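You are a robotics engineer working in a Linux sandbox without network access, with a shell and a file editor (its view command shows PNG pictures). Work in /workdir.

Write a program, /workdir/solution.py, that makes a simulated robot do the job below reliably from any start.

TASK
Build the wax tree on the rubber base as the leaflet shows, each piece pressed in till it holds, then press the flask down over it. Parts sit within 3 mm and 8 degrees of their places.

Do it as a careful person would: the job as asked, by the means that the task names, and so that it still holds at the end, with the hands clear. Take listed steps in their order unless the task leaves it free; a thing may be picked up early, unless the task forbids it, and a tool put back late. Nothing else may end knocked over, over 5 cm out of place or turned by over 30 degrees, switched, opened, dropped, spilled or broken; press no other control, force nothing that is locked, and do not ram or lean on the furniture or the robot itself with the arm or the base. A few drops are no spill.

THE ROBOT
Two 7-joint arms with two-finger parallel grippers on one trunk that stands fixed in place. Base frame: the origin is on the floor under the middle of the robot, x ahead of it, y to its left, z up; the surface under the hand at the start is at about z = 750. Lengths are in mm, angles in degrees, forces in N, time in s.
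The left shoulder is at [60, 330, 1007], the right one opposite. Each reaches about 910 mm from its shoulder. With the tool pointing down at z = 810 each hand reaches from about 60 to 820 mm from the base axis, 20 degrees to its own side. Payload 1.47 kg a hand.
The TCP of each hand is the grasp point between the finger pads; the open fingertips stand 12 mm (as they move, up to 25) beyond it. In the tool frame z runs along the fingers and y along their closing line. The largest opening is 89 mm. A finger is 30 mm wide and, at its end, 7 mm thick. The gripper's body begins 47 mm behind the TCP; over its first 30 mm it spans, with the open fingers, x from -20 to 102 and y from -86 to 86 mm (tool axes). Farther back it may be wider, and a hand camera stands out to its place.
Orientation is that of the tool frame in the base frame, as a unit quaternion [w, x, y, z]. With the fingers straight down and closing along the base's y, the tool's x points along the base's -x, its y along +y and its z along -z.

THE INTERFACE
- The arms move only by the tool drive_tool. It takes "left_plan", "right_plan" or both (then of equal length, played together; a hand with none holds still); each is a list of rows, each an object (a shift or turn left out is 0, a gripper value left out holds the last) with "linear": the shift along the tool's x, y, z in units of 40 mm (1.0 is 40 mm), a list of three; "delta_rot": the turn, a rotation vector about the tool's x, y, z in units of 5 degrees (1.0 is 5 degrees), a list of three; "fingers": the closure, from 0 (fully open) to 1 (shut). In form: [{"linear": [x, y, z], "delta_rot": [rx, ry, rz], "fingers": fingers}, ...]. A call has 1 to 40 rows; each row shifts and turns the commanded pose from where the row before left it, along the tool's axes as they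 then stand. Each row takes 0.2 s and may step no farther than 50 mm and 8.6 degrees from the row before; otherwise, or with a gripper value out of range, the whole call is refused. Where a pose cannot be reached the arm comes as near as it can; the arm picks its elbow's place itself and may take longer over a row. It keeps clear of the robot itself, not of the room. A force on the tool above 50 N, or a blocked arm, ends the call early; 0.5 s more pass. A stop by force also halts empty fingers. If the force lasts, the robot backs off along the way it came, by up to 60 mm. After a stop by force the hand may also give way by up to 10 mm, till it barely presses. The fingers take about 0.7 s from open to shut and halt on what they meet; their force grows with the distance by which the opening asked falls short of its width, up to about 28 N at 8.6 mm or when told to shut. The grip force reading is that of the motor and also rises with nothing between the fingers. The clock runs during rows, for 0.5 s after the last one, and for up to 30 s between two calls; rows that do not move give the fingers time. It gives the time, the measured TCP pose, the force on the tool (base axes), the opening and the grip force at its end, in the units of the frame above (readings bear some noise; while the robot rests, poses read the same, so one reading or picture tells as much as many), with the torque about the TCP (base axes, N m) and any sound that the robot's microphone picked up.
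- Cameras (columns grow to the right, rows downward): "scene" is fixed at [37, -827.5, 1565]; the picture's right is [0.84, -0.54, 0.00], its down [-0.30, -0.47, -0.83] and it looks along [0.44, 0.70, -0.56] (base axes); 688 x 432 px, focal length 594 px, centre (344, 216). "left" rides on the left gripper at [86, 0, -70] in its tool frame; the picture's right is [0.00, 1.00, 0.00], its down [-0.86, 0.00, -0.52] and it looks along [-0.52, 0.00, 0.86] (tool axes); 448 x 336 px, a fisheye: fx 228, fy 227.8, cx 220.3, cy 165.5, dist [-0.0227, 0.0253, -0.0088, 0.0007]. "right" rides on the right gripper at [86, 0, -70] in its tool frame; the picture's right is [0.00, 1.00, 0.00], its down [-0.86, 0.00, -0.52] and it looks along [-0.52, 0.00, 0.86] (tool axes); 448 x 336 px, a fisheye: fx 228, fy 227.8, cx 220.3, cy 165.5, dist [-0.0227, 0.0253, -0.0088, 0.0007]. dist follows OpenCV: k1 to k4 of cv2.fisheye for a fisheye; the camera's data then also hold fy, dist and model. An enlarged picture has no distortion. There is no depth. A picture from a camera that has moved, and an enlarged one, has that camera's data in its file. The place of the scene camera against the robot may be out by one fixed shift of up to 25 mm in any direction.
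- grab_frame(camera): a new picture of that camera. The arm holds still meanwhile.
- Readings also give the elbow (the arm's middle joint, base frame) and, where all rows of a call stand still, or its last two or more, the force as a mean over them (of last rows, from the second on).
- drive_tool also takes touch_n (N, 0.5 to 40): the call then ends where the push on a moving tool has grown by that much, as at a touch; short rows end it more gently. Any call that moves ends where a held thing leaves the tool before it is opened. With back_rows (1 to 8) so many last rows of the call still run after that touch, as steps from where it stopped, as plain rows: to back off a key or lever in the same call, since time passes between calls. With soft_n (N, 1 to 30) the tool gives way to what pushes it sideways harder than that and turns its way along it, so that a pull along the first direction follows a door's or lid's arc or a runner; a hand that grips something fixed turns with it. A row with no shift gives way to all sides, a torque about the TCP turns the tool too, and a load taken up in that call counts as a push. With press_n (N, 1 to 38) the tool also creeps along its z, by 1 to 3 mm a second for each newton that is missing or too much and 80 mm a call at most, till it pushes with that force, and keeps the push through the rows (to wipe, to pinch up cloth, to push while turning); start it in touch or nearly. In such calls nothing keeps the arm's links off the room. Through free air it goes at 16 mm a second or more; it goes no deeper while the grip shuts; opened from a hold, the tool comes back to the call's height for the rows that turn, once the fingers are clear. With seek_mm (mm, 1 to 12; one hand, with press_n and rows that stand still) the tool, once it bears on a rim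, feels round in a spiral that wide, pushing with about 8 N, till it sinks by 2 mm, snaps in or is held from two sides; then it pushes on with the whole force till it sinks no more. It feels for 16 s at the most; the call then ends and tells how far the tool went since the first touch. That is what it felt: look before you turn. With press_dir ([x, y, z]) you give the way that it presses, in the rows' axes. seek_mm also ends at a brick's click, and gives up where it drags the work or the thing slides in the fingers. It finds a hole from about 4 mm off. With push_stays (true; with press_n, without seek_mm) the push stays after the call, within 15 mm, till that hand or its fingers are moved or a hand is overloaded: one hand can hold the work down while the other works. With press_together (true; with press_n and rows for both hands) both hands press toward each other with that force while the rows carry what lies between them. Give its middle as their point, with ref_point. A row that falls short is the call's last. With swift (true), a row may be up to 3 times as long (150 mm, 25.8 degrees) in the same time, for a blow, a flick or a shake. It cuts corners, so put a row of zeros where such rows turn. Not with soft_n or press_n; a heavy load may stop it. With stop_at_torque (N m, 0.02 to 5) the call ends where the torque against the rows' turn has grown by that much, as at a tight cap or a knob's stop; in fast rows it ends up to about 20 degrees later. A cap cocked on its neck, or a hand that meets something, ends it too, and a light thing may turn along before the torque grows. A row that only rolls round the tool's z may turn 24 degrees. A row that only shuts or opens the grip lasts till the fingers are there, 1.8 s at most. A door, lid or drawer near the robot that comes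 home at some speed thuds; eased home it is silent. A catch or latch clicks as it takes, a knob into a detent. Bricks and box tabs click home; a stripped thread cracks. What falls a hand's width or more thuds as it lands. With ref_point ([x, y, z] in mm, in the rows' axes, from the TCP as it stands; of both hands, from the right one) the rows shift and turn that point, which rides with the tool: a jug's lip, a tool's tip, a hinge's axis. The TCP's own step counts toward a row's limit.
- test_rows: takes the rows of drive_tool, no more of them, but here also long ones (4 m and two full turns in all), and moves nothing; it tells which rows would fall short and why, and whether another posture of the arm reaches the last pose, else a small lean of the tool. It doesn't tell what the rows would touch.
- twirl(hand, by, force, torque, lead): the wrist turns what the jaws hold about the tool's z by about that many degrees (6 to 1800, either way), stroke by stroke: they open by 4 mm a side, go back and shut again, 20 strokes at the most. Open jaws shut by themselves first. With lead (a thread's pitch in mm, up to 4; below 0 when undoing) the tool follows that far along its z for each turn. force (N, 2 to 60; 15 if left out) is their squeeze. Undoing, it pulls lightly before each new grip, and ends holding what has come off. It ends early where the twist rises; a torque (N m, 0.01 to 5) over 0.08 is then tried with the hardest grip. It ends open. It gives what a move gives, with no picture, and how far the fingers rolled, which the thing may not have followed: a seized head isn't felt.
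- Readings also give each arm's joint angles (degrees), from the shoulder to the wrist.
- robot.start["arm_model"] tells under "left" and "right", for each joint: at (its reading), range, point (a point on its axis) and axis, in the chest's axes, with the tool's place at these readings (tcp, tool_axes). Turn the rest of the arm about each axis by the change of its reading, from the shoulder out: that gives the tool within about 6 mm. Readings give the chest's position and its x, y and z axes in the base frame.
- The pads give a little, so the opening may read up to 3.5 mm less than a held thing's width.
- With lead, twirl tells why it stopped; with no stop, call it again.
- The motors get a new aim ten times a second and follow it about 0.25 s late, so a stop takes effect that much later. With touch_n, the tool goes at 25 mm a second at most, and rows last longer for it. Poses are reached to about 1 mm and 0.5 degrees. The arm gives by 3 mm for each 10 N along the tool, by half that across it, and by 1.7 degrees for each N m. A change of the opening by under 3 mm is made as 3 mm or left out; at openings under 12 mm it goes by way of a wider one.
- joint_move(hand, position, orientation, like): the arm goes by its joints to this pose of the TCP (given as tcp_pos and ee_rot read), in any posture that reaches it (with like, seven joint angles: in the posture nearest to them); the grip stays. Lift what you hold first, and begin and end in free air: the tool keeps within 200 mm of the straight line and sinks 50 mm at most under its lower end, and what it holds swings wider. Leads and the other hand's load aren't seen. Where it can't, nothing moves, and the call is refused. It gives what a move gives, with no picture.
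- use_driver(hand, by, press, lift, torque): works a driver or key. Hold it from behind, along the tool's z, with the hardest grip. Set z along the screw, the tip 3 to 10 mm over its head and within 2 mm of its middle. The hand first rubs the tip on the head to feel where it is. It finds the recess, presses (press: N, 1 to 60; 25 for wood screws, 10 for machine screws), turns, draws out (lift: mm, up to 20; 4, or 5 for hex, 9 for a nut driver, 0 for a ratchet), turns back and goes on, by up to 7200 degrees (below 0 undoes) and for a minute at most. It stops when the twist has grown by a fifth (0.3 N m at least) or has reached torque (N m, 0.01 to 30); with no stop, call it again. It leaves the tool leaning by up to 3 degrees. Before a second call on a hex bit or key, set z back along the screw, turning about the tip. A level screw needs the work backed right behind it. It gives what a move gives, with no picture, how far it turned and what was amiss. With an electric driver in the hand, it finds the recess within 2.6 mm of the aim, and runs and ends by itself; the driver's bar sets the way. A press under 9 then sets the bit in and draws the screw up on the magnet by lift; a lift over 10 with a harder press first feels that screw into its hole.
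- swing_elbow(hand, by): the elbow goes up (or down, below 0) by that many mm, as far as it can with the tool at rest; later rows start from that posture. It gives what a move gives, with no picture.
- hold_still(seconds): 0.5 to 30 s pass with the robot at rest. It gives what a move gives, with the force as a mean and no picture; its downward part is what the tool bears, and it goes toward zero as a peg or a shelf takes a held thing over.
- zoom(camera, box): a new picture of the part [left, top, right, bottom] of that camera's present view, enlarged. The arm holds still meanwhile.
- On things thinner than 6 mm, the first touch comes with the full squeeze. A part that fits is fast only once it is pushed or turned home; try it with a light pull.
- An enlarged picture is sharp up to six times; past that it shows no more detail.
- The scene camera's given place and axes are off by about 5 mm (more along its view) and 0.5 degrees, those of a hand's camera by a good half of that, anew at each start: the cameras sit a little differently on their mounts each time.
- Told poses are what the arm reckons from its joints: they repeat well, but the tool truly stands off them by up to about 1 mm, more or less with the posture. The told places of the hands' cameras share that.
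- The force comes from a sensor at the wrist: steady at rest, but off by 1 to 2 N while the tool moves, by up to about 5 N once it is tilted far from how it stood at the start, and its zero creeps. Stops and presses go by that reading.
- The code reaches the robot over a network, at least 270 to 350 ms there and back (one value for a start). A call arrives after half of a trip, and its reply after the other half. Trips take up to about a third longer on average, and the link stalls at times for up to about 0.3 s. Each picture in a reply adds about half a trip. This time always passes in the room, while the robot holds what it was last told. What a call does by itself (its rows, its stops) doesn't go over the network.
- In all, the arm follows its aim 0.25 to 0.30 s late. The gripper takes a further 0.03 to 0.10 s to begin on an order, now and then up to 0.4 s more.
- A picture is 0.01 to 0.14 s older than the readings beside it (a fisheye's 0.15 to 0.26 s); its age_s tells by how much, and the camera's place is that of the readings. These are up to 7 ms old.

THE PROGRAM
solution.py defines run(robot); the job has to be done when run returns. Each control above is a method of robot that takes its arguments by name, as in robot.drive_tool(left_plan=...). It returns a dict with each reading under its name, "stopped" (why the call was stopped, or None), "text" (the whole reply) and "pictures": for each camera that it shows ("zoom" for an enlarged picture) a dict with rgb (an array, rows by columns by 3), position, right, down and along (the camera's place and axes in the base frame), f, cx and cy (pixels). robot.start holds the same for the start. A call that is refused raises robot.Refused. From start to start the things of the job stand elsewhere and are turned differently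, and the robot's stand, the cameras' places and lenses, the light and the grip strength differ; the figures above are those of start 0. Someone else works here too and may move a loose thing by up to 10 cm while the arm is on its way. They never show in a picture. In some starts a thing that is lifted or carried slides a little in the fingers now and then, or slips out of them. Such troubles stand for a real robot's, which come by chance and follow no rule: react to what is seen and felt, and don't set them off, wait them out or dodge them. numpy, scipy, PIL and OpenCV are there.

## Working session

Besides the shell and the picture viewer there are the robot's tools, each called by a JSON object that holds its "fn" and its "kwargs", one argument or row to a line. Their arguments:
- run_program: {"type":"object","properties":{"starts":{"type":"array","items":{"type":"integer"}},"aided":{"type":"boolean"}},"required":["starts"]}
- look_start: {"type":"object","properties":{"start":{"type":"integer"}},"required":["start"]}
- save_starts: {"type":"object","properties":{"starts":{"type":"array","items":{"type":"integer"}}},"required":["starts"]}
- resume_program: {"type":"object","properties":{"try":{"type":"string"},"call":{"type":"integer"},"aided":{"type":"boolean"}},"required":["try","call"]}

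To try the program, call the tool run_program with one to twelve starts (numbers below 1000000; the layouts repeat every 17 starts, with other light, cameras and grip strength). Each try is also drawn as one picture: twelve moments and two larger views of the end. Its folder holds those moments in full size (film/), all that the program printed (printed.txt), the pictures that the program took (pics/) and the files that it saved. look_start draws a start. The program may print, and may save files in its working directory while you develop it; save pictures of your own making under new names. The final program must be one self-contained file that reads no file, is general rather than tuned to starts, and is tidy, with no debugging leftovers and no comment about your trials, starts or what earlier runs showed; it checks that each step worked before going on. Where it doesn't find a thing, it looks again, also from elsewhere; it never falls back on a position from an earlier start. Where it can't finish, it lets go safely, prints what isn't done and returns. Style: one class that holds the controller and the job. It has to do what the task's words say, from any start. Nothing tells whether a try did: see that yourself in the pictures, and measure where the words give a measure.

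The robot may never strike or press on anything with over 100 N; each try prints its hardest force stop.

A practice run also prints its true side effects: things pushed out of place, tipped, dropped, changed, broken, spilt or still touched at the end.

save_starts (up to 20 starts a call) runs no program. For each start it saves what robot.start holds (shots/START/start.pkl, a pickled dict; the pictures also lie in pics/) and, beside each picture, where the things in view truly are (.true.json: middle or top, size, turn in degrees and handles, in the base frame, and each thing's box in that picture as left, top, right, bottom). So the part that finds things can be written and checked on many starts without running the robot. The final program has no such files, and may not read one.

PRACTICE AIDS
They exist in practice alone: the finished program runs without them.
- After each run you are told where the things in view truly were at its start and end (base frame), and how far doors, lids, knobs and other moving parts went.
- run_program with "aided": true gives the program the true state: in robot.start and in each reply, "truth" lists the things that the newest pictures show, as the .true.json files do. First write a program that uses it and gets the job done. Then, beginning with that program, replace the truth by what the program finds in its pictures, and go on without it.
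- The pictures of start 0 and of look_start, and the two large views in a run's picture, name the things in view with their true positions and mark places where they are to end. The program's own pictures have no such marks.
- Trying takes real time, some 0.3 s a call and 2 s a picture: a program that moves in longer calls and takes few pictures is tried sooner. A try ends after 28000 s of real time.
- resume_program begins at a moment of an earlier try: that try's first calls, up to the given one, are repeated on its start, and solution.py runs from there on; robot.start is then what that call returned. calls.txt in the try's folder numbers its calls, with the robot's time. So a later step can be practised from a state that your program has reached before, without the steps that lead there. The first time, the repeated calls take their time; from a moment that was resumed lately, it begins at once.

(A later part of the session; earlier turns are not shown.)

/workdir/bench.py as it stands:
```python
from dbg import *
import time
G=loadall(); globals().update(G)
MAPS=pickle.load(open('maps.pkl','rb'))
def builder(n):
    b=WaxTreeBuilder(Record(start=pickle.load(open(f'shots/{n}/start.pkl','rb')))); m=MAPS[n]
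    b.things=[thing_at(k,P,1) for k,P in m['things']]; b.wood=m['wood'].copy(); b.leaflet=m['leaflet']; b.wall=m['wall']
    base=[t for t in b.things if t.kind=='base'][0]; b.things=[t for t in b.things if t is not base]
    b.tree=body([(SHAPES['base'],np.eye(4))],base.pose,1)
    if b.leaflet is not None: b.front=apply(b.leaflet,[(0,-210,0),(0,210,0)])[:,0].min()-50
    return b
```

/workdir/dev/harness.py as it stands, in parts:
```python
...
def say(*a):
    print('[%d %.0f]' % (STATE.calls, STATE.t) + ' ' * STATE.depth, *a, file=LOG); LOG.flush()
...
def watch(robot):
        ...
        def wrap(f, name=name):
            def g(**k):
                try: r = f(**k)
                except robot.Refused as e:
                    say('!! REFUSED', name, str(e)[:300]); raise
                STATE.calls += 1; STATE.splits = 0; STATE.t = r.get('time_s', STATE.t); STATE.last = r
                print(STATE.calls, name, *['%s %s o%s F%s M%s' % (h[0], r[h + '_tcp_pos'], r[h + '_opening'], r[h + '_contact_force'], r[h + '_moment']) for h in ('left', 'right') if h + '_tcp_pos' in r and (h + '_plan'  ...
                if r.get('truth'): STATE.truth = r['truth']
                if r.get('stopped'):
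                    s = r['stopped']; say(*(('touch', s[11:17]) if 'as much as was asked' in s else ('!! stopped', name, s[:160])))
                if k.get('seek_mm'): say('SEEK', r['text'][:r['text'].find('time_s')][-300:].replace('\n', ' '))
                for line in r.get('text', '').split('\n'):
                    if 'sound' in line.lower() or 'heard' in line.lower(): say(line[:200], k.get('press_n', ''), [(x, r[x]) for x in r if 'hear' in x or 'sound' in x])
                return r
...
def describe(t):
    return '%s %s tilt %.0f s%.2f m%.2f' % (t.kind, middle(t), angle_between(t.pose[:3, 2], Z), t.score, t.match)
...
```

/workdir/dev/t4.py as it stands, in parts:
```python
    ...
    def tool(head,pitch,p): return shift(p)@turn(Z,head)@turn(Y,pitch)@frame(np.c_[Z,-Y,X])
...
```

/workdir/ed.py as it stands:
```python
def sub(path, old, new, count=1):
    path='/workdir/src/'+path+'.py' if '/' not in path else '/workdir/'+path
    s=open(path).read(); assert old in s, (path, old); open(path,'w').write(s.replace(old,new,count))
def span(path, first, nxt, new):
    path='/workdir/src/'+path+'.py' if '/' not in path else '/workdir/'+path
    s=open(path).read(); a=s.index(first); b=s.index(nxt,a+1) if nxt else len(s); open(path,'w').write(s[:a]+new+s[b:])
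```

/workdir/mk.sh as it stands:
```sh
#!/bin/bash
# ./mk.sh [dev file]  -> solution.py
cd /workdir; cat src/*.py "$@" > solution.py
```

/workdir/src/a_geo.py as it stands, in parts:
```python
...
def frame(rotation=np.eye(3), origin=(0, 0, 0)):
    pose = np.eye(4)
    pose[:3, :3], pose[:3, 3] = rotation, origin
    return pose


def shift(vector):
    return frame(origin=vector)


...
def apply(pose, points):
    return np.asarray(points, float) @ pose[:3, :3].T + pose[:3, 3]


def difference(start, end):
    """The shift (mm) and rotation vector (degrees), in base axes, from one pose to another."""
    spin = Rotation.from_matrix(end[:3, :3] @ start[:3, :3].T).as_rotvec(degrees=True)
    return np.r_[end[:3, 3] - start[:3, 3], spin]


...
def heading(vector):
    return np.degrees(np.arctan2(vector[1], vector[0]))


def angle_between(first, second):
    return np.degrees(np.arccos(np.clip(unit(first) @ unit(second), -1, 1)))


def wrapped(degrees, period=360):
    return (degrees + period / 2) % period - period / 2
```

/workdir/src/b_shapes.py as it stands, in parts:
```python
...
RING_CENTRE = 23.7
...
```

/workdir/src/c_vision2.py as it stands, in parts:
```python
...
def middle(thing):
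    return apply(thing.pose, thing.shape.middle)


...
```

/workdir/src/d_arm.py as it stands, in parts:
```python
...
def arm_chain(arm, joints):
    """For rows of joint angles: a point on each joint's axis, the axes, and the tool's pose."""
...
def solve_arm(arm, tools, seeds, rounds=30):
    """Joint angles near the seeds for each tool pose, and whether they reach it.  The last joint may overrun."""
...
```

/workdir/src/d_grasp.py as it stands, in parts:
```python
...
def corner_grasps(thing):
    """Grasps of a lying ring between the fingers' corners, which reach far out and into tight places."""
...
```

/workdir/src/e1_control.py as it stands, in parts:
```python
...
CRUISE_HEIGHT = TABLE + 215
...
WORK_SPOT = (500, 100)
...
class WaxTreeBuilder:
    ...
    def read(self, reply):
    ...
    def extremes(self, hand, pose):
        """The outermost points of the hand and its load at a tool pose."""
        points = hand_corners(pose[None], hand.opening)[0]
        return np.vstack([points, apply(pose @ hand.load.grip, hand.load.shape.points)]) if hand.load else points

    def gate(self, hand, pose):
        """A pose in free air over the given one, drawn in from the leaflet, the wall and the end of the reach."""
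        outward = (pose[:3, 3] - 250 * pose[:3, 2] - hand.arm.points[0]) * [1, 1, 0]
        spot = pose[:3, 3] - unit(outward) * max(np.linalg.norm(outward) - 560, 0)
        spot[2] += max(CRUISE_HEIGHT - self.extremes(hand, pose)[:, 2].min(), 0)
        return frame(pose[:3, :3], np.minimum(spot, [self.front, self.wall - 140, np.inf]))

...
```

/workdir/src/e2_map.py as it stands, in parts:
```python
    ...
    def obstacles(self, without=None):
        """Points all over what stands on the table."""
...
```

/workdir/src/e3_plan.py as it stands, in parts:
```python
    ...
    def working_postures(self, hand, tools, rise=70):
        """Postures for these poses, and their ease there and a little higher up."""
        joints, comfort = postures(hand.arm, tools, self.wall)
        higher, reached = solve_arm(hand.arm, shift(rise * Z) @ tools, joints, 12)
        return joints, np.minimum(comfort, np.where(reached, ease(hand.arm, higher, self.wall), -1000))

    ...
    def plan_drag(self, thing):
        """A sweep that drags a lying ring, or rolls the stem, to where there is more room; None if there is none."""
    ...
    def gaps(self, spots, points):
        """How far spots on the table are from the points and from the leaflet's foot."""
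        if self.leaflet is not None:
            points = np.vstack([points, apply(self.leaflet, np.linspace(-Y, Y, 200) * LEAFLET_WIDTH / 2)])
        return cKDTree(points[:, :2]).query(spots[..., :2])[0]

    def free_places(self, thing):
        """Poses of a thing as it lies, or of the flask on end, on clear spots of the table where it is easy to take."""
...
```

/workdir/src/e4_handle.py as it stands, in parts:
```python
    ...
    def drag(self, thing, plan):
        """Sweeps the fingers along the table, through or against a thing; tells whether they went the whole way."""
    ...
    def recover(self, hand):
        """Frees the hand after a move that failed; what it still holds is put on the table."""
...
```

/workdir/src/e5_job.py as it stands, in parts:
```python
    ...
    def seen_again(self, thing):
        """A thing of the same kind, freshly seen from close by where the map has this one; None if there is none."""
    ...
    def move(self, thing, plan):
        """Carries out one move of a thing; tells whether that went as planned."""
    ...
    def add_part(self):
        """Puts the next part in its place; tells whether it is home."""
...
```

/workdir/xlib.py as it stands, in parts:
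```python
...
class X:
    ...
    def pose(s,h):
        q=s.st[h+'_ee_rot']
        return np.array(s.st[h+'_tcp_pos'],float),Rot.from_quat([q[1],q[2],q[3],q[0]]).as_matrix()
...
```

```bash
cd /workdir && cat > /tmp/e.py <<'E'
from ed import *
sub('e1_control','''        spot[2] += max(CRUISE_HEIGHT - self.extremes(hand, pose)[:, 2].min(), 0)
        return frame(pose[:3, :3], np.minimum(spot, [self.front, self.wall - 140, np.inf]))''','''        spread = self.extremes(hand, pose) - pose[:3, 3]
        spot[2] = max(spot[2], CRUISE_HEIGHT - spread[:, 2].min())
        return frame(pose[:3, :3], np.minimum(spot, [self.front, self.wall - max(spread[:, 1].max() + 55, 140), np.inf]))''')
E
PYTHONPATH=.:$PYTHONPATH python3 /tmp/e.py; cat dev/flask.py; ls dev
```

```text
BUILD_ORDER[1], BUILD_ORDER[-1] = BUILD_ORDER[-1], BUILD_ORDER[1]; SEATS[1] = SEATS[-1]
PRESSES['stem'] = 22
MOST_SNAGS = 3
def experiment(b):
    b.add_part(); say('flask', b.add_part())
    for h in b.hands: b.park(h)
bias.py
flask.py
flask2.py
harness.py
near.py
p9.py
presspics.py
r1.py
survey0.py
t1.py
t2.py
t3.py
t4.py
```

```bash
cd /workdir && cat > dev/corner.py <<'E'

def experiment(b):
    b.add_part()
    rings = [t for t in b.things if t.kind in ('signet', 'dome')]
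    rings.sort(key=lambda t: -(t.kind == 'dome') * 1000 - np.linalg.norm(middle(t)[:2] - WORK_SPOT) + 3 * min(b.gaps(apply(t.pose, RING_CENTRE * Z), b.obstacles(without=t)), 40))
    for k, old in enumerate(rings[:4]):
        t = b.seen_again(old)
        if not t: say('RES not seen'); continue
        plan = b.plan(t, b.free_places(t), corner_grasps)
        if plan:
            ok = b.move(t, Record(**vars(plan), aim='table', seat=None, goals=b.free_places(t)))
            say('RES corner', describe(t), 'lean %.0f' % angle_between(plan.grasp.tool[:3, 2], -Z), 'off %.0f' % wrapped(heading(plan.grasp.tool[:3, 2]) - heading(t.pose[:3, 2])), plan.hand.name, ok)
            if not ok: b.recover(plan.hand)
            t = b.seen_again(min((o for o in b.things if o.kind == t.kind), key=lambda o: np.linalg.norm(middle(o) - plan.hand.pose[:3, 3])))
            if not t: say('RES not seen'); continue
            say('RES   then', describe(t))
        plan = b.plan_drag(t)
        if plan:
            was = middle(t); off = wrapped(heading(plan.tool[:3, 2]) - heading(t.pose[:3, 2])); way = wrapped(heading(plan.way) - heading(t.pose[:3, 2]))
            ok = b.drag(t, plan); t = b.seen_again(t)
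            say('RES drag', ok, 'lean %.0f off %.0f way %.0f' % (angle_between(plan.tool[:3, 2], -Z), off, way), t and describe(t), t and '%.0f/%.0f' % (np.linalg.norm(middle(t) - was), np.linalg.norm(plan.way)))
E
./mk.sh dev/harness.py dev/corner.py
```

```text
(no output)
```

{"fn": "run_program", "kwargs": {
  "starts": [0,1,7,9,10,14],
  "aided": true
}}

```text
start 0: the program ran to its end; ended at 491 s after 228 calls; force stops 0; side effects: none; picture: runs/049_start0/film.png
truly, at the start (base frame, mm): rubber sprue base middle [449.0, 167.0, 762.0], turned -129.0 degrees; wax stem middle [558.0, 143.0, 756.0], turned -123.0 degrees; red wax tier middle [628.0, 396.0, 792.0], turned -129.0 degrees; wax band middle [435.0, 24.0, 772.0], turned -90.0 degrees; wax band middle [475.0, -24.0, 772.0], turned -90.0 degrees; wax band middle [515.0, 24.0, 772.0], turned -90.0 degrees; wax band middle [555.0, -24.0, 772.0], turned -90.0 degrees; wax band middle [595.0, 24.0, 772.0], turned -90.0 degrees; yellow wax tier middle [668.0, 202.0, 773.0], turned -43.0 degrees; wax signet middle [691.0, 112.0, 753.0], turned -30.0 degrees; wax signet middle [378.0, 341.0, 753.0], turned 105.0 degrees; wax signet middle [695.0, 44.0, 753.0], turned 95.0 degrees; wax signet middle [397.0, -51.0, 753.0], turned -148.0 degrees; wax signet middle [577.0, 215.0, 753.0], turned 152.0 degrees; wax dome middle [511.0, -55.0, 754.0], turned -112.0 degrees; perforated flask middle [614.0, -151.0, 794.0], turned 53.0 degrees
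truly, at the end (base frame, mm): rubber sprue base middle [449.0, 167.0, 762.0], turned -129.0 degrees; wax stem middle [558.0, 143.0, 756.0], turned -123.0 degrees; red wax tier middle [628.0, 396.0, 792.0], turned -129.0 degrees; wax band middle [435.0, 24.0, 772.0], turned -90.0 degrees; wax band middle [475.0, -24.0, 772.0], turned -90.0 degrees; wax band middle [515.0, 24.0, 772.0], turned -90.0 degrees; wax band middle [555.0, -24.0, 772.0], turned -90.0 degrees; wax band middle [595.0, 24.0, 772.0], turned -90.0 degrees; yellow wax tier middle [668.0, 202.0, 773.0], turned -43.0 degrees; wax signet middle [465.0, -121.0, 753.0], turned -90.0 degrees; wax signet middle [532.0, 87.0, 753.0], turned 71.0 degrees; wax signet middle [458.0, -172.0, 753.0], turned -132.0 degrees; wax signet middle [577.0, 215.0, 753.0], turned 152.0 degrees; wax dome middle [511.0, -55.0, 754.0], turned -112.0 degrees; perforated flask middle [614.0, -151.0, 794.0], turned 53.0 degrees; pattern board middle [535.0, 0.0, 757.0], turned -90.0 degrees

start 1: the program ran to its end; ended at 553 s after 243 calls; force stops 0; side effects: none; picture: runs/049_start1/film.png
truly, at the start (base frame, mm): rubber sprue base middle [613.0, 169.0, 762.0], turned -175.0 degrees; wax stem middle [457.0, 144.0, 756.0], turned 16.0 degrees; red wax tier middle [544.0, 441.0, 785.0], turned -12.0 degrees; wax band middle [485.0, 24.0, 772.0], turned -90.0 degrees; wax band middle [525.0, -24.0, 772.0], turned -90.0 degrees; wax band middle [565.0, 24.0, 772.0], turned -90.0 degrees; wax band middle [605.0, -24.0, 772.0], turned -90.0 degrees; wax band middle [645.0, 24.0, 772.0], turned -90.0 degrees; yellow wax tier middle [691.0, 422.0, 773.0], turned -85.0 degrees; wax signet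 middle [542.0, -68.0, 753.0], turned 125.0 degrees; wax signet middle [420.0, 0.0, 753.0], turned 148.0 degrees; wax signet middle [622.0, 81.0, 753.0], turned -172.0 degrees; wax signet middle [501.0, -143.0, 753.0], turned -3.0 degrees; wax signet middle [595.0, -178.0, 753.0], turned 14.0 degrees; wax dome middle [510.0, 147.0, 754.0], turned -5.0 degrees; perforated flask middle [674.0, -183.0, 794.0], turned -179.0 degrees
truly, at the end (base frame, mm): rubber sprue base middle [613.0, 169.0, 762.0], turned -175.0 degrees; wax stem middle [457.0, 144.0, 756.0], turned 16.0 degrees; red wax tier middle [544.0, 441.0, 785.0], turned -12.0 degrees; wax band middle [485.0, 24.0, 772.0], turned -90.0 degrees; wax band middle [525.0, -24.0, 772.0], turned -90.0 degrees; wax band middle [565.0, 24.0, 772.0], turned -90.0 degrees; wax band middle [605.0, -24.0, 772.0], turned -90.0 degrees; wax band middle [645.0, 24.0, 772.0], turned -90.0 degrees; yellow wax tier middle [691.0, 422.0, 773.0], turned -85.0 degrees; wax signet middle [542.0, -68.0, 753.0], turned 125.0 degrees; wax signet middle [420.0, 0.0, 753.0], turned 148.0 degrees; wax signet middle [622.0, 81.0, 753.0], turned -172.0 degrees; wax signet middle [501.0, -159.0, 753.0], turned 4.0 degrees; wax signet middle [499.0, 267.0, 753.0], turned 104.0 degrees; wax dome middle [503.0, 223.0, 754.0], turned -71.0 degrees; perforated flask middle [674.0, -183.0, 794.0], turned -179.0 degrees

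start 7: the program ran to its end; ended at 550 s after 234 calls; force stops 0; side effects: none; picture: runs/049_start7/film.png
truly, at the start (base frame, mm): rubber sprue base middle [598.0, 198.0, 762.0], turned -80.0 degrees; wax stem middle [384.0, 485.0, 756.0], turned -33.0 degrees; red wax tier middle [632.0, 434.0, 792.0], turned 84.0 degrees; wax band middle [400.0, 66.0, 772.0], turned -93.0 degrees; wax band middle [438.0, 16.0, 772.0], turned -93.0 degrees; wax band middle [480.0, 62.0, 772.0], turned -93.0 degrees; wax band middle [518.0, 12.0, 772.0], turned -93.0 degrees; wax band middle [560.0, 58.0, 772.0], turned -93.0 degrees; yellow wax tier middle [413.0, 203.0, 773.0], turned -119.0 degrees; wax signet middle [633.0, -41.0, 753.0], turned 70.0 degrees; wax signet middle [510.0, -72.0, 753.0], turned 6.0 degrees; wax signet middle [552.0, -68.0, 753.0], turned -131.0 degrees; wax signet middle [332.0, 14.0, 753.0], turned 174.0 degrees; wax signet middle [518.0, 301.0, 753.0], turned -110.0 degrees; wax dome middle [588.0, -132.0, 754.0], turned 99.0 degrees; perforated flask middle [393.0, -102.0, 794.0], turned -69.0 degrees
truly, at the end (base frame, mm): rubber sprue base middle [598.0, 198.0, 762.0], turned -80.0 degrees; wax stem middle [384.0, 485.0, 756.0], turned -33.0 degrees; red wax tier middle [632.0, 434.0, 792.0], turned 84.0 degrees; wax band middle [400.0, 66.0, 772.0], turned -93.0 degrees; wax band middle [438.0, 16.0, 772.0], turned -93.0 degrees; wax band middle [480.0, 62.0, 772.0], turned -93.0 degrees; wax band middle [518.0, 12.0, 772.0], turned -93.0 degrees; wax band middle [560.0, 58.0, 772.0], turned -93.0 degrees; yellow wax tier middle [413.0, 203.0, 773.0], turned -119.0 degrees; wax signet middle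 [633.0, -41.0, 753.0], turned 70.0 degrees; wax signet middle [539.0, -199.0, 753.0], turned 6.0 degrees; wax signet middle [480.0, 164.0, 753.0], turned 38.0 degrees; wax signet middle [332.0, 14.0, 753.0], turned 174.0 degrees; wax signet middle [518.0, 125.0, 753.0], turned -103.0 degrees; wax dome middle [590.0, -137.0, 754.0], turned 51.0 degrees; perforated flask middle [393.0, -102.0, 794.0], turned -69.0 degrees

start 9: the program ran to its end; ended at 570 s after 252 calls; force stops 0; side effects: none; picture: runs/049_start9/film.png
truly, at the start (base frame, mm): rubber sprue base middle [594.0, 126.0, 762.0], turned -174.0 degrees; wax stem middle [562.0, 439.0, 756.0], turned 41.0 degrees; red wax tier middle [484.0, 392.0, 778.0], turned -76.0 degrees; wax band middle [435.0, 24.0, 772.0], turned -90.0 degrees; wax band middle [475.0, -24.0, 772.0], turned -90.0 degrees; wax band middle [515.0, 24.0, 772.0], turned -90.0 degrees; wax band middle [555.0, -24.0, 772.0], turned -90.0 degrees; wax band middle [595.0, 24.0, 772.0], turned -90.0 degrees; yellow wax tier middle [369.0, 254.0, 773.0], turned 136.0 degrees; wax signet middle [431.0, 112.0, 753.0], turned 8.0 degrees; wax signet middle [498.0, 209.0, 753.0], turned -9.0 degrees; wax signet middle [708.0, 164.0, 753.0], turned 55.0 degrees; wax signet middle [411.0, 177.0, 753.0], turned 18.0 degrees; wax signet middle [712.0, -22.0, 753.0], turned 155.0 degrees; wax dome middle [500.0, -224.0, 754.0], turned 80.0 degrees; perforated flask middle [489.0, -117.0, 794.0], turned -112.0 degrees
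truly, at the end (base frame, mm): rubber sprue base middle [594.0, 126.0, 762.0], turned -174.0 degrees; wax stem middle [562.0, 439.0, 756.0], turned 41.0 degrees; red wax tier middle [484.0, 392.0, 778.0], turned -76.0 degrees; wax band middle [435.0, 24.0, 772.0], turned -90.0 degrees; wax band middle [475.0, -24.0, 772.0], turned -90.0 degrees; wax band middle [515.0, 24.0, 772.0], turned -90.0 degrees; wax band middle [555.0, -24.0, 772.0], turned -90.0 degrees; wax band middle [595.0, 24.0, 772.0], turned -90.0 degrees; yellow wax tier middle [369.0, 254.0, 773.0], turned 136.0 degrees; wax signet middle [431.0, 112.0, 753.0], turned 8.0 degrees; wax signet middle [495.0, 174.0, 753.0], turned -42.0 degrees; wax signet middle [466.0, 123.0, 753.0], turned -177.0 degrees; wax signet middle [411.0, 177.0, 753.0], turned 18.0 degrees; wax signet middle [627.0, -73.0, 753.0], turned 54.0 degrees; wax dome middle [499.0, 108.0, 764.0], turned 25.0 degrees; perforated flask middle [489.0, -117.0, 794.0], turned -112.0 degrees

start 10: the program ran to its end; ended at 538 s after 246 calls; force stops 0; side effects: none; picture: runs/049_start10/film.png
truly, at the start (base frame, mm): rubber sprue base middle [717.0, 85.0, 762.0], turned -90.0 degrees; wax stem middle [679.0, 208.0, 756.0], turned 143.0 degrees; red wax tier middle [537.0, 385.0, 784.0], turned -81.0 degrees; wax band middle [584.0, -31.0, 772.0], turned -83.0 degrees; wax band middle [630.0, -74.0, 772.0], turned -83.0 degrees; wax band middle [664.0, -22.0, 772.0], turned -83.0 degrees; wax band middle [709.0, -65.0, 772.0], turned -83.0 degrees; wax band middle [743.0, -12.0, 772.0], turned -83.0 degrees; yellow wax tier middle [746.0, 351.0, 782.0], turned -121.0 degrees; wax signet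 middle [767.0, 198.0, 753.0], turned 47.0 degrees; wax signet middle [742.0, -129.0, 753.0], turned 97.0 degrees; wax signet middle [805.0, -293.0, 753.0], turned 98.0 degrees; wax signet middle [596.0, 188.0, 753.0], turned -139.0 degrees; wax signet middle [510.0, -161.0, 753.0], turned 73.0 degrees; wax dome middle [831.0, 75.0, 754.0], turned 177.0 degrees; perforated flask middle [637.0, -248.0, 794.0], turned -125.0 degrees
truly, at the end (base frame, mm): rubber sprue base middle [717.0, 85.0, 762.0], turned -90.0 degrees; wax stem middle [679.0, 208.0, 756.0], turned 143.0 degrees; red wax tier middle [537.0, 385.0, 784.0], turned -81.0 degrees; wax band middle [584.0, -31.0, 772.0], turned -83.0 degrees; wax band middle [630.0, -74.0, 772.0], turned -83.0 degrees; wax band middle [664.0, -22.0, 772.0], turned -83.0 degrees; wax band middle [709.0, -65.0, 772.0], turned -83.0 degrees; wax band middle [743.0, -12.0, 772.0], turned -83.0 degrees; yellow wax tier middle [746.0, 351.0, 782.0], turned -121.0 degrees; wax signet middle [587.0, 152.0, 753.0], turned 61.0 degrees; wax signet middle [599.0, 75.0, 753.0], turned 49.0 degrees; wax signet middle [569.0, 107.0, 753.0], turned 123.0 degrees; wax signet middle [596.0, 188.0, 753.0], turned -139.0 degrees; wax signet middle [510.0, -161.0, 753.0], turned 73.0 degrees; wax dome middle [558.0, 65.0, 754.0], turned -178.0 degrees; perforated flask middle [637.0, -248.0, 794.0], turned -125.0 degrees

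start 14: the program ran to its end; ended at 532 s after 241 calls; force stops 0; side effects: none; picture: runs/049_start14/film.png
truly, at the start (base frame, mm): rubber sprue base middle [648.0, 147.0, 762.0], turned -90.0 degrees; wax stem middle [734.0, 234.0, 756.0], turned 75.0 degrees; red wax tier middle [631.0, 419.0, 785.0], turned -75.0 degrees; wax band middle [480.0, 53.0, 772.0], turned -91.0 degrees; wax band middle [519.0, 4.0, 772.0], turned -91.0 degrees; wax band middle [560.0, 51.0, 772.0], turned -91.0 degrees; wax band middle [599.0, 3.0, 772.0], turned -91.0 degrees; wax band middle [640.0, 50.0, 772.0], turned -91.0 degrees; yellow wax tier middle [479.0, 178.0, 773.0], turned 131.0 degrees; wax signet middle [407.0, 14.0, 753.0], turned 65.0 degrees; wax signet middle [399.0, 137.0, 753.0], turned 81.0 degrees; wax signet middle [708.0, -105.0, 753.0], turned 169.0 degrees; wax signet middle [646.0, -76.0, 753.0], turned 57.0 degrees; wax dome middle [683.0, 286.0, 754.0], turned -65.0 degrees; perforated flask middle [503.0, -168.0, 794.0], turned 141.0 degrees; tier board middle [524.0, 323.0, 760.0], turned -71.0 degrees
truly, at the end (base frame, mm): rubber sprue base middle [648.0, 147.0, 762.0], turned -90.0 degrees; wax stem middle [734.0, 234.0, 756.0], turned 75.0 degrees; red wax tier middle [631.0, 419.0, 785.0], turned -75.0 degrees; wax band middle [480.0, 53.0, 772.0], turned -91.0 degrees; wax band middle [519.0, 4.0, 772.0], turned -91.0 degrees; wax band middle [560.0, 51.0, 772.0], turned -91.0 degrees; wax band middle [599.0, 3.0, 772.0], turned -91.0 degrees; wax band middle [640.0, 50.0, 772.0], turned -91.0 degrees; yellow wax tier middle [479.0, 178.0, 773.0], turned 131.0 degrees; wax signet middle [407.0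, 14.0, 753.0], turned 65.0 degrees; wax signet middle [399.0, 137.0, 753.0], turned 81.0 degrees; wax signet middle [538.0, 127.0, 753.0], turned -129.0 degrees; wax signet middle [560.0, 153.0, 753.0], turned 179.0 degrees; wax signet middle [542.0, 208.0, 753.0], turned 47.0 degrees; wax dome middle [450.0, -59.0, 754.0], turned -59.0 degrees; perforated flask middle [485.0, -140.0, 795.0], turned 172.0 degrees
truly, parts that move: white order box lid flap turns from 90 (shut) to 0 (open) degrees: 0 at the start, 0 to 0 on the way, 0 at the end
```

```bash
cd /workdir; for s in 0 1 7 9 10 14; do echo S$s; grep "RES\|!!" runs/049_start$s/log.txt | cut -c1-130; done
```

```text
S0
[61 136] RES drag True lean 55 off -87 way 68 dome [510.4 -55.  754.6] tilt 80 s0.89 m1.00 1/70
[81 178]   !! REFUSED joint_move it found no way there; nothing moved
[90 198] RES corner signet [378.6 341.1 753.8] tilt 86 s0.83 m1.00 lean 45 off 30 left True
[96 208] RES   then signet [ 445.2 -180.7  753.5] tilt 84 s0.82 m0.99
[115 254] RES drag True lean 45 off 53 way -152 signet [ 464.8 -120.5  753.7] tilt 84 s0.84 m1.00 63/70
[136 298]   !! REFUSED joint_move it found no way there; nothing moved
[136 298]   !! REFUSED joint_move it found no way there; nothing moved
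[143 313]   !! stopped drive_tool stopped in row 6 (left hand): the held thing left the tool; the commanded pose is now the measur
[146 319] RES corner signet [397.2 -51.  753.7] tilt 85 s0.90 m1.00 lean 45 off -140 left True
[154 333] RES   then signet [ 475.6 -205.3  753.6] tilt 84 s0.82 m1.00
[171 376] RES drag True lean 45 off 136 way -14 signet [ 458.  -172.9  753.6] tilt 84 s0.84 m0.99 37/40
[195 425]   !! stopped drive_tool stopped in row 4 (left hand): the held thing left the tool; the commanded pose is now the measur
[195 425]  set_down !! False l [623.6 119.9 899. ] o0.0 F[-0.8 -0.1  0.5] (4s)
[195 425] move !! False l [623.6 119.9 899. ] o0.0 F[-0.8 -0.1  0.5] (19s)
[195 425] RES corner signet [695.1  44.  754.2] tilt 87 s0.86 m0.99 lean 45 off 0 left False
[205 439] RES   then signet [589.7 116.8 753.8] tilt 83 s0.84 m0.99
[219 478] RES drag True lean 45 off -100 way -150 signet [530.8  87.8 753.7] tilt 84 s0.85 m1.00 66/70
S1
[60 132]   !! REFUSED joint_move it found no way there; nothing moved
[69 154] RES corner dome [509.8 146.4 754.5] tilt 80 s0.93 m1.00 lean 45 off -0 left True
[74 163] RES   then dome [496.5 239.  754.6] tilt 80 s0.92 m0.98
[82 192] drag !! False l [508.8 208.5 808.4] o12.4 F[-1.4 -0.1 -0.2] (11s)
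[87 200] RES drag False lean 45 off -96 way -116 dome [496.5 196.7 754.7] tilt 80 s0.93 m1.00 42/140
[106 240]   !! REFUSED joint_move it found no way there; nothing moved
[107 243]   !! REFUSED joint_move it found no way there; nothing moved
[116 265] RES corner dome [496.6 197.8 754.2] tilt 83 s0.92 m1.00 lean 45 off -180 left True
[121 273] RES   then dome [498.4 239.4 754.8] tilt 80 s0.94 m1.00
[130 303] drag !! False l [488.3 223.2 807.5] o12.4 F[-1.3  0.2 -0.1] (12s)
[135 311] RES drag False lean 45 off 75 way 80 dome [501.7 222.8 754.8] tilt 80 s0.93 m1.00 17/100
[166 377] RES corner signet [ 594.7 -177.3  753.6] tilt 84 s0.87 m1.00 lean 45 off 40 left True
[171 384] RES   then signet [498.  300.7 753.7] tilt 84 s0.86 m0.99
[184 424] RES drag True lean 45 off -24 way -134 signet [499.9 266.2 753.7] tilt 84 s0.87 m1.00 35/40
[214 488] RES corner signet [ 501.3 -142.6  753.9] tilt 83 s0.88 m0.99 lean 45 off 1 left True
[220 500] RES   then signet [ 497.  -179.8  753.6] tilt 84 s0.85 m0.99
[236 546] RES drag True lean 45 off -38 way 167 signet [ 501.3 -158.3  754. ] tilt 86 s0.88 m1.00 22/70
S7
[73 161] RES corner dome [ 588.5 -132.7  754.2] tilt 81 s0.93 m1.00 lean 45 off 11 left True
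[79 171] RES   then dome [ 625.9 -137.8  754.8] tilt 80 s0.93 m1.00
[95 218] RES drag True lean 45 off -21 way -131 dome [ 589.7 -135.8  754.8] tilt 79 s0.92 m1.00 36/40
[107 248]   !! stopped drive_tool stopped in row 3 (left hand): the arm was blocked (forearm on something outside); the commanded 
[107 248]  pick !! False l [475.6 311.2 834.7] o27.5 F[-0.2  0.4  0. ] (6s)
[107 248] move !! False l [475.6 311.2 834.7] o27.5 F[-0.2  0.4  0. ] (6s)
[107 248] RES corner signet [519.3 301.4 753.9] tilt 83 s0.89 m1.00 lean 45 off -180 left False
[112 256] RES   then signet [518.8 300.4 753.6] tilt 84 s0.90 m1.00
[127 303] RES drag True lean 45 off 61 way 111 signet [519.3 123.  753.8] tilt 83 s0.86 m0.99 177/180
[153 360] RES corner signet [510.8 -72.1 753.6] tilt 84 s0.88 m1.00 lean 45 off -30 left True
[159 371] RES   then signet [ 505.3 -198.1  753.6] tilt 84 s0.85 m0.99
[175 419] RES drag True lean 45 off -25 way 85 signet [ 539.1 -197.9  753.7] tilt 84 s0.85 m0.99 34/40
[209 490] RES corner signet [552.7 -68.9 753.9] tilt 86 s0.89 m1.00 lean 45 off 160 left True
[214 497] RES   then signet [486.4 261.7 753.8] tilt 83 s0.86 m1.00
[230 543] RES drag True lean 45 off -68 way -18 signet [481.4 162.7 753.7] tilt 84 s0.84 m0.99 99/100
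S9
[68 151]   !! REFUSED joint_move it found no way there; nothing moved
[68 151]   !! REFUSED joint_move it found no way there; nothing moved
[70 155]   !! REFUSED joint_move it found no way there; nothing moved
[79 175] RES corner dome [ 500.4 -222.8  754.1] tilt 83 s0.91 m0.99 lean 45 off 30 left True
[84 183] RES   then dome [487.2 139.5 754.8] tilt 79 s0.92 m1.00
[97 220] RES drag True lean 45 off -150 way -65 dome [500.  107.7 764.7] tilt 128 s0.95 m1.00 36/40
[125 283] RES corner signet [712.3 -21.1 754.1] tilt 87 s0.90 m0.99 lean 45 off -29 left True
[131 294] RES   then signet [ 646.3 -101.8  753.7] tilt 84 s0.83 m0.99
[146 339] RES drag True lean 45 off -43 way 177 signet [629.1 -71.3 753.6] tilt 84 s0.82 m1.00 35/40
[176 401] RES corner signet [707.3 165.  754. ] tilt 86 s0.86 m1.00 lean 45 off 0 left True
[181 408] RES   then signet [465.1 159.2 753.8] tilt 83 s0.84 m1.00
[196 450] RES drag True lean 45 off 124 way -176 signet [467.  122.2 753.6] tilt 84 s0.84 m1.00 37/40
[225 512] RES corner signet [498.  210.1 753.6] tilt 85 s0.82 m1.00 lean 45 off -180 left True
[230 520] RES   then signet [465.8 199.4 753.6] tilt 84 s0.83 m1.00
[245 562] RES drag True lean 45 off -51 way 54 signet [496.6 174.  753.7] tilt 84 s0.83 m1.00 40/40
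S10
[60 129]   !! REFUSED joint_move it found no way there; nothing moved
[61 132]   !! REFUSED joint_move it found no way there; nothing moved
[61 132]   !! REFUSED joint_move it found no way there; nothing moved
[63 136]   !! REFUSED joint_move it found no way there; nothing moved
[72 156] RES corner dome [830.1  74.9 754.2] tilt 83 s0.92 m0.99 lean 45 off -139 left True
[77 164] RES   then dome [548.8  99.5 754.7] tilt 80 s0.90 m1.00
[92 205] RES drag True lean 45 off 121 way -164 dome [557.3  64.7 754.8] tilt 79 s0.92 m1.00 36/40
[121 268] RES corner signet [ 804.9 -291.8  754. ] tilt 86 s0.81 m1.00 lean 45 off 31 right True
[127 279] RES   then signet [551.5 140.  753.7] tilt 84 s0.84 m1.00
[140 314] RES drag True lean 45 off -128 way -68 signet [569.  107.1 753.7] tilt 84 s0.85 m1.00 37/40
[172 384] RES corner signet [ 741.9 -128.6  753.7] tilt 83 s0.87 m1.00 lean 45 off -40 left True
[177 391] RES   then signet [610.2  41.7 753.6] tilt 84 s0.85 m1.00
[190 428] RES drag True lean 45 off -77 way 158 signet [598.9  75.4 753.7] tilt 84 s0.85 m0.99 36/40
[208 464]   !! REFUSED joint_move it found no way there; nothing moved
[209 467]   !! REFUSED joint_move it found no way there; nothing moved
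[218 486] RES corner signet [766.6 197.4 754.1] tilt 87 s0.82 m0.99 lean 45 off -0 left True
[223 494] RES   then signet [549.9 159.6 753.6] tilt 84 s0.84 m0.99
[236 530] RES drag True lean 45 off -107 way -2 signet [586.8 152.3 753.6] tilt 84 s0.83 m0.99 38/40
S14
[72 151] RES corner dome [683.  286.6 754.1] tilt 83 s0.91 m1.00 lean 45 off -180 left True
[77 158] RES   then dome [440.6 -80.6 754.8] tilt 79 s0.93 m1.00
[92 197] RES drag True lean 45 off 15 way -130 dome [448.7 -57.8 754.9] tilt 79 s0.93 m1.00 24/40
[122 262] RES corner signet [ 707.8 -104.7  753.9] tilt 86 s0.85 m1.00 lean 45 off -159 left True
[127 269] RES   then signet [559.5 219.2 753.8] tilt 83 s0.86 m0.99
[140 307] RES drag True lean 45 off 129 way 174 signet [537.3 127.4 753.7] tilt 84 s0.85 m1.00 94/100
[170 372] RES corner signet [551.8 -94.5 755. ] tilt 90 s0.82 m0.99 lean 45 off -179 left True
[175 379] RES   then signet [560.6 220.4 753.7] tilt 83 s0.84 m1.00
[188 416] RES drag True lean 45 off 131 way -169 signet [559.3 154.1 753.8] tilt 83 s0.84 m1.00 66/70
[206 453]   !! REFUSED joint_move it found no way there; nothing moved
[207 455]   !! REFUSED joint_move it found no way there; nothing moved
[216 476] RES corner signet [646.5 -76.1 754. ] tilt 83 s0.88 m1.00 lean 45 off 0 left True
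[221 485] RES   then signet [600.3 239.6 753.9] tilt 83 s0.85 m0.99
[235 524] RES drag True lean 45 off -66 way -116 signet [541.1 208.1 753.8] tilt 83 s0.85 m1.00 67/70
```

```bash
cd /workdir && awk '$1>=50 && $1<=58' runs/049_start0/log2.txt | cut -c1-110; awk -F'[][ ]' '$2>=44 && $2<=61' runs/049_start0/log.txt | cut -c1-130; echo; awk '$1>=78 && $1<=82' runs/049_start1/log2.txt | cut -c1-110;  awk -F'[][ ]' '$2>=78 && $2<=82' runs/049_start1/log.txt | cut -c1-130; echo; grep "survey" runs/049_start7/log.txt;  awk '$1>=101 && $1<=108' runs/049_start7/log2.txt | cut -c1-110; grep -h "wall" shots/7/pics/*.true.json | head -3 | cut -c1-300
```

```text
50 joint_move r [492.5, -59.1, 985.5] o88.4 F[-0.3, 0.0, -0.5] M[0.07, -0.05, -0.03] 
51 drive_tool r [492.5, -59.3, 985.2] o12.6 F[-0.3, 0.0, -0.6] M[0.07, -0.06, -0.03] 
52 drive_tool r [492.9, -58.9, 895.9] o12.6 F[-0.1, -0.1, -0.3] M[0.06, -0.03, -0.01] 
53 drive_tool r [493.2, -59.8, 808.6] o12.6 F[-0.1, 0.1, -0.4] M[0.04, -0.03, -0.02] 
54 drive_tool r [493.6, -58.6, 788.2] o12.6 F[0.0, -0.4, -0.3] M[0.05, -0.01, 0.02] 
55 drive_tool r [443.8, -108.4, 789.5] o12.6 F[0.0, 0.0, -0.3] M[0.04, -0.02, -0.01] 
56 drive_tool r [443.4, -108.3, 819.3] o12.6 F[-0.2, 0.0, -0.5] M[0.07, -0.04, -0.03] 
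57 drive_tool r [442.7, -109.6, 992.2] o12.6 F[-0.1, -0.1, -0.5] M[0.07, -0.04, -0.01] 
58 joint_move r [423.7, -103.5, 994.9] o12.6 F[0.3, -0.1, -0.2] M[0.01, 0.01, 0.02] 
[54 122]   touch row 23
[54 122]  lower True r [493.6 -58.6 788.2] o12.6 F[ 0.  -0.4 -0.3] (2s)
[56 128] drag True r [ 443.4 -108.3  819.3] o12.6 F[-0.2  0.  -0.5] (12s)
[61 136] RES drag True lean 55 off -87 way 68 dome [510.4 -55.  754.6] tilt 80 s0.89 m1.00 1/70

78 drive_tool l [508.8, 250.2, 897.0] o12.4 F[-1.5, -0.3, 0.3] M[0.06, -0.14, 0.15] 
79 drive_tool l [508.6, 250.9, 809.8] o12.4 F[-1.3, -0.4, 0.1] M[0.06, -0.13, 0.13] 
80 drive_tool l [509.6, 250.9, 778.5] o12.4 F[-1.1, 0.0, 0.7] M[0.0, -0.11, 0.1] 
81 drive_tool l [508.7, 208.2, 778.9] o12.4 F[-1.3, -0.4, 0.0] M[0.03, -0.14, 0.13] 
82 drive_tool l [508.8, 208.5, 808.4] o12.4 F[-1.4, -0.1, -0.2] M[-0.01, -0.15, 0.13] 
[80 187]   touch row 34
[80 187]  lower True l [509.6 250.9 778.5] o12.4 F[-1.1  0.   0.7] (3s)
[81 190]  touch row 11
[82 192] drag !! False l [508.8 208.5 808.4] o12.4 F[-1.4 -0.1 -0.2] (11s)

[38 58] survey None missing 0 wall 638 front 632 (137s)
101 drive_tool l [487.0, 321.6, 965.0] o88.8 F[-0.6, -0.2, -0.1] M[0.02, -0.08, 0.03] 
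102 zoom 
103 drive_tool l [486.9, 321.6, 984.0] o88.8 F[-0.3, -0.2, 0.0] M[0.02, -0.05, 0.03] 
104 joint_move l [479.6, 316.3, 984.8] o88.8 F[-0.1, 0.1, 0.3] M[0.0, 0.01, 0.01] 
105 drive_tool l [479.9, 316.1, 984.8] o27.5 F[-0.3, 0.1, 0.1] M[0.0, -0.03, 0.01] 
106 drive_tool l [480.5, 315.3, 898.5] o27.5 F[-0.4, -0.1, -0.2] M[0.01, -0.06, 0.02] 
107 drive_tool l [475.6, 311.2, 834.7] o27.5 F[-0.2, 0.4, 0.0] M[-0.03, -0.03, -0.02] 
108 drive_tool l [476.4, 312.6, 993.6] o27.5 F[-0.3, 0.0, -0.2] M[0.0, -0.05, 0.01] 
```

```bash
cd /workdir && cat > /tmp/t.py <<'E'
from bench import *
b=builder(7); h=b.hands[0]; print(b.wall)
t=min([t for t in b.things if t.kind=='signet'],key=lambda t:np.linalg.norm(middle(t)[:2]-(519,301)))
for g in corner_grasps(t):
    if abs(angle_between(g.tool[:3,2],-Z)-45)<1 and abs(wrapped(heading(g.tool[:3,2])-heading(t.pose[:3,2])-180))<1:
        j,c=b.working_postures(h,g.tool[None]); T=g.tool@shift(-45*Z)
        for P in (g.tool,T,shift(20*Z)@T, b.gate(h,T)):
            jj=solve_arm(h.arm,P[None],j)[0]; pts=arm_chain(h.arm,jj)[0][0]
            print(P[:3,3],P[:3,2],np.int32(jj[0]),c,'elbow',np.int32(pts[3]),'fore',np.int32(pts[4]),'wrist',np.int32(pts[5]))
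E
PYTHONPATH=.:$PYTHONPATH python3 /tmp/t.py; ls runs/049_start7/film; sed -n 106,108p runs/049_start7/calls.txt; grep "stopped" runs/049_start7/log.txt
```

```text
638.0
[508.5  304.46 779.95] [ 0.66 -0.24 -0.71] [ 25  34 -39 152 -42 -58  21] [14.1] elbow [ 254  273 1224] fore [306 407 904] wrist [306 407 904]
[478.6  315.34 811.77] [ 0.66 -0.24 -0.71] [ 21  22 -40 160 -46 -52  16] [14.1] elbow [ 209  306 1263] fore [273 412 934] wrist [273 412 934]
[478.6  315.34 831.77] [ 0.66 -0.24 -0.71] [ 21  14 -41 161 -50 -46  16] [14.1] elbow [ 178  321 1280] fore [273 413 954] wrist [273 413 954]
[478.6  315.34 984.79] [ 0.66 -0.24 -0.71] [  23  -16  -38  136 -140  -24  111] [14.1] elbow [  32  377 1299] fore [ 357  434 1178] wrist [ 357  434 1178]
00_0s.png
01_22s.png
02_41s.png
03_97s.png
04_126s.png
05_161s.png
06_190s.png
07_241s.png
08_302s.png
09_379s.png
10_447s.png
11_550s.png
106 244.4 s drive_tool
107 248.1 s drive_tool
108 250.4 s drive_tool
[107 248]   !! stopped drive_tool stopped in row 3 (left hand): the arm was blocked (forearm on something outside); the commanded pose is now the measured one
```

View /workdir/runs/049_start7/film.png

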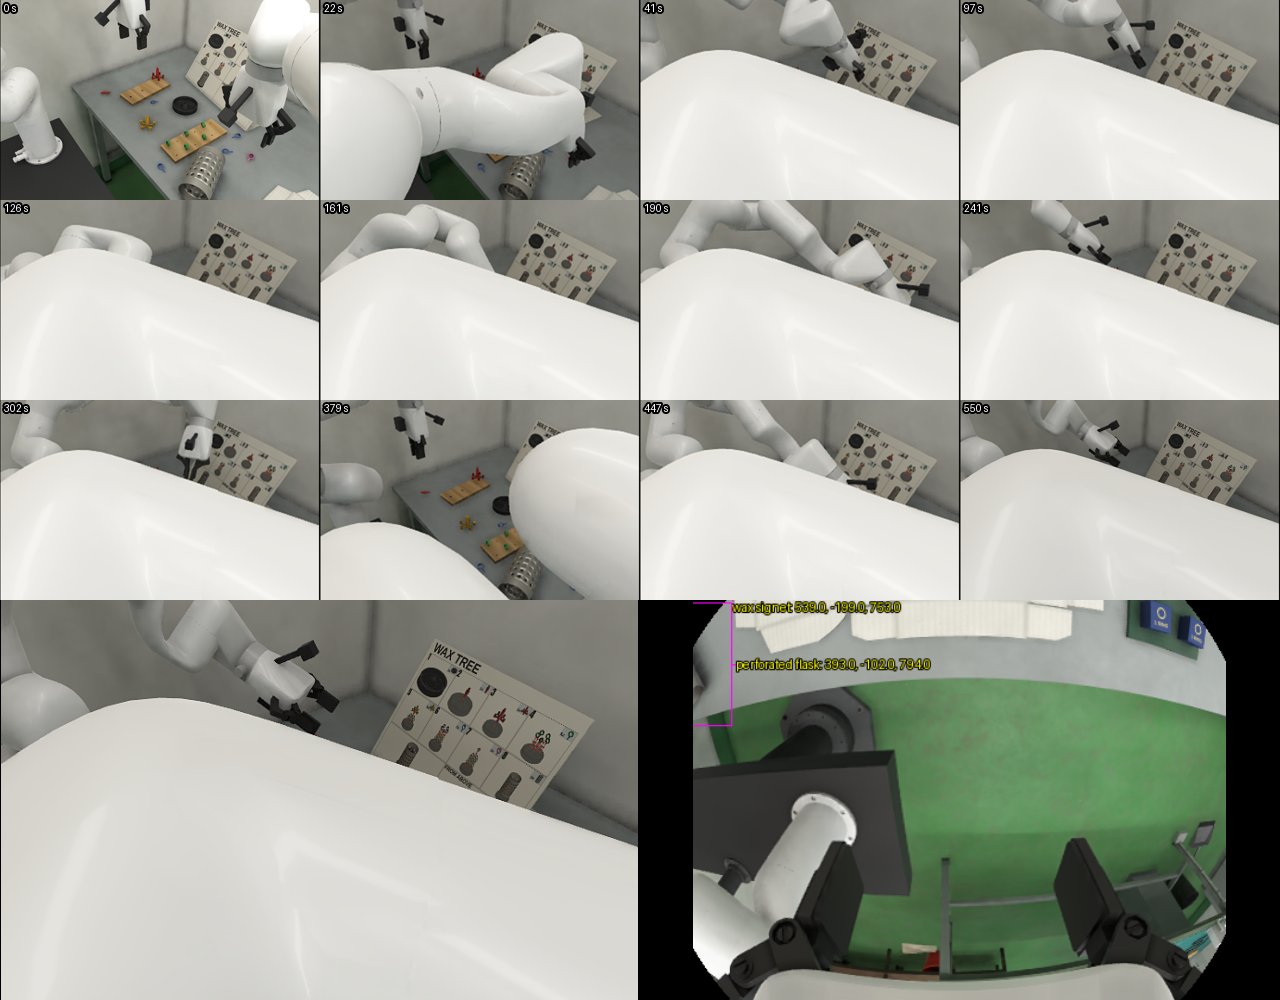

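```bash
cd /workdir && cat > /tmp/e.py <<'E'
s=open('dev/harness.py').read()
s=s.replace("""'%s %s o%s F%s M%s' % (h[0], r[h + '_tcp_pos'], r[h + '_opening'], r[h + '_contact_force'], r[h + '_moment'])""","""'%s %s o%s F%s M%s E%s J%s' % (h[0], r[h + '_tcp_pos'], r[h + '_opening'], r[h + '_contact_force'], r[h + '_moment'], np.int32(r[h + '_elbow']), np.int32(r[h + '_joint angles']))""")
open('dev/harness.py','w').write(s)
E
python3 /tmp/e.py; cat > solution.py <<'E'
def run(robot):
    s=robot.start
    print({k:s[k] for k in s if k.startswith('left')})
    robot.grab_frame(camera='scene'); robot.grab_frame(camera='right')
E
```

```text
(no output)
```

{"fn": "resume_program", "kwargs": {
  "try": "049_start7",
  "call": 107,
  "aided": true
}}

```text
start 7: the program ran to its end; ended at 249 s after 2 calls; force stops 0; side effects: none; picture: runs/050_start7/film.png
truly, at the start (base frame, mm): rubber sprue base middle [598.0, 198.0, 762.0], turned -80.0 degrees; wax stem middle [384.0, 485.0, 756.0], turned -33.0 degrees; red wax tier middle [632.0, 434.0, 792.0], turned 84.0 degrees; wax band middle [400.0, 66.0, 772.0], turned -93.0 degrees; wax band middle [438.0, 16.0, 772.0], turned -93.0 degrees; wax band middle [480.0, 62.0, 772.0], turned -93.0 degrees; wax band middle [518.0, 12.0, 772.0], turned -93.0 degrees; wax band middle [560.0, 58.0, 772.0], turned -93.0 degrees; yellow wax tier middle [413.0, 203.0, 773.0], turned -119.0 degrees; wax signet middle [633.0, -41.0, 753.0], turned 70.0 degrees; wax signet middle [510.0, -72.0, 753.0], turned 6.0 degrees; wax signet middle [552.0, -68.0, 753.0], turned -131.0 degrees; wax signet middle [332.0, 14.0, 753.0], turned 174.0 degrees; wax signet middle [518.0, 301.0, 753.0], turned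 -110.0 degrees; wax dome middle [588.0, -132.0, 754.0], turned 99.0 degrees; perforated flask middle [393.0, -102.0, 794.0], turned -69.0 degrees
truly, at the end (base frame, mm): rubber sprue base middle [598.0, 198.0, 762.0], turned -80.0 degrees; wax stem middle [384.0, 485.0, 756.0], turned -33.0 degrees; red wax tier middle [632.0, 434.0, 792.0], turned 84.0 degrees; wax band middle [400.0, 66.0, 772.0], turned -93.0 degrees; wax band middle [438.0, 16.0, 772.0], turned -93.0 degrees; wax band middle [480.0, 62.0, 772.0], turned -93.0 degrees; wax band middle [518.0, 12.0, 772.0], turned -93.0 degrees; wax band middle [560.0, 58.0, 772.0], turned -93.0 degrees; yellow wax tier middle [413.0, 203.0, 773.0], turned -119.0 degrees; wax signet middle [633.0, -41.0, 753.0], turned 70.0 degrees; wax signet middle [510.0, -72.0, 753.0], turned 6.0 degrees; wax signet middle [552.0, -68.0, 753.0], turned -131.0 degrees; wax signet middle [332.0, 14.0, 753.0], turned 174.0 degrees; wax signet middle [518.0, 301.0, 753.0], turned -110.0 degrees; wax dome middle [590.0, -137.0, 754.0], turned 51.0 degrees; perforated flask middle [393.0, -102.0, 794.0], turned -69.0 degrees
{'left_tcp_pos': [475.4, 311.4, 834.9], 'left_ee_rot': [0.067, 0.908, -0.169, 0.377], 'left_contact_force': [-0.2, 0.4, 0.0], 'left_moment': [-0.03, -0.03, -0.02], 'left_opening': 27.5, 'left_grasp_force': 0.0, 'left_joint angles': [78.6, -43.7, -99.3, 149.2, -140.5, 10.7, 82.2], 'left_elbow': [70.0, 545.0, 1213.0], "left joints allow a turn about the tool's z of": [310.0, -150.0]}
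```

```bash
cd /workdir && cat > /tmp/t.py <<'E'
from bench import *
b=builder(7); h=b.hands[0]; print(h.arm.limits.tolist())
R=Rotation.from_quat([0.908,-0.169,0.377,0.067]).as_matrix()
def follow(arm,j,poses,w):
    j=np.array(j,float)
    for T in poses:
        for _ in range(3):
            p,a,now=arm_chain(arm,j[None]); d=difference(now[0],T)
            J=np.c_[np.cross(a[0],now[0,:3,3]-p[0]),250*a[0]]*np.array(w)[:,None]
            j+=np.degrees(np.linalg.solve(J@J.T+1*np.eye(7),J@np.r_[d[:3],250*np.radians(d[3:])]))*w
    return j
top=frame(R,[479.6,316.3,984.8]); j0=solve_arm(h.arm,top[None],[[25,34,-39,152,-42,-58,21]])[0][0]; print(j0)
for w in ([1]*7,[1,1,.3,1,1,1,1]):
    print(w,follow(h.arm,j0,[frame(R,[478,314,z]) for z in np.linspace(984,835,50)],w))
    print(' up',follow(h.arm,[21,14,-41,161,-50,-46,16],[frame(R,[478,314,z]) for z in np.linspace(835,984,50)],w))
E
PYTHONPATH=.:$PYTHONPATH python3 /tmp/t.py
```

```text
[[-155.0, 155.0], [-100.0, 100.0], [-155.0, 155.0], [28.0, 172.0], [-155.0, 155.0], [-75.0, 158.0], [-155.0, 155.0]]
[  22.58  -16.01  -38.7   136.49 -138.05  -25.17  107.03]
[1, 1, 1, 1, 1, 1, 1] [  78.7   -43.79  -99.45  148.89 -140.23   10.56   81.68]
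 up [   7.29  -14.37  -26.28  138.75 -128.22  -27.6    97.34]
[1, 1, 0.3, 1, 1, 1, 1] [ 24.5   14.75 -45.01 161.16 -52.2  -46.82  17.85]
 up [  19.91  -15.94  -36.26  137.23 -136.36  -25.28  105.54]
```

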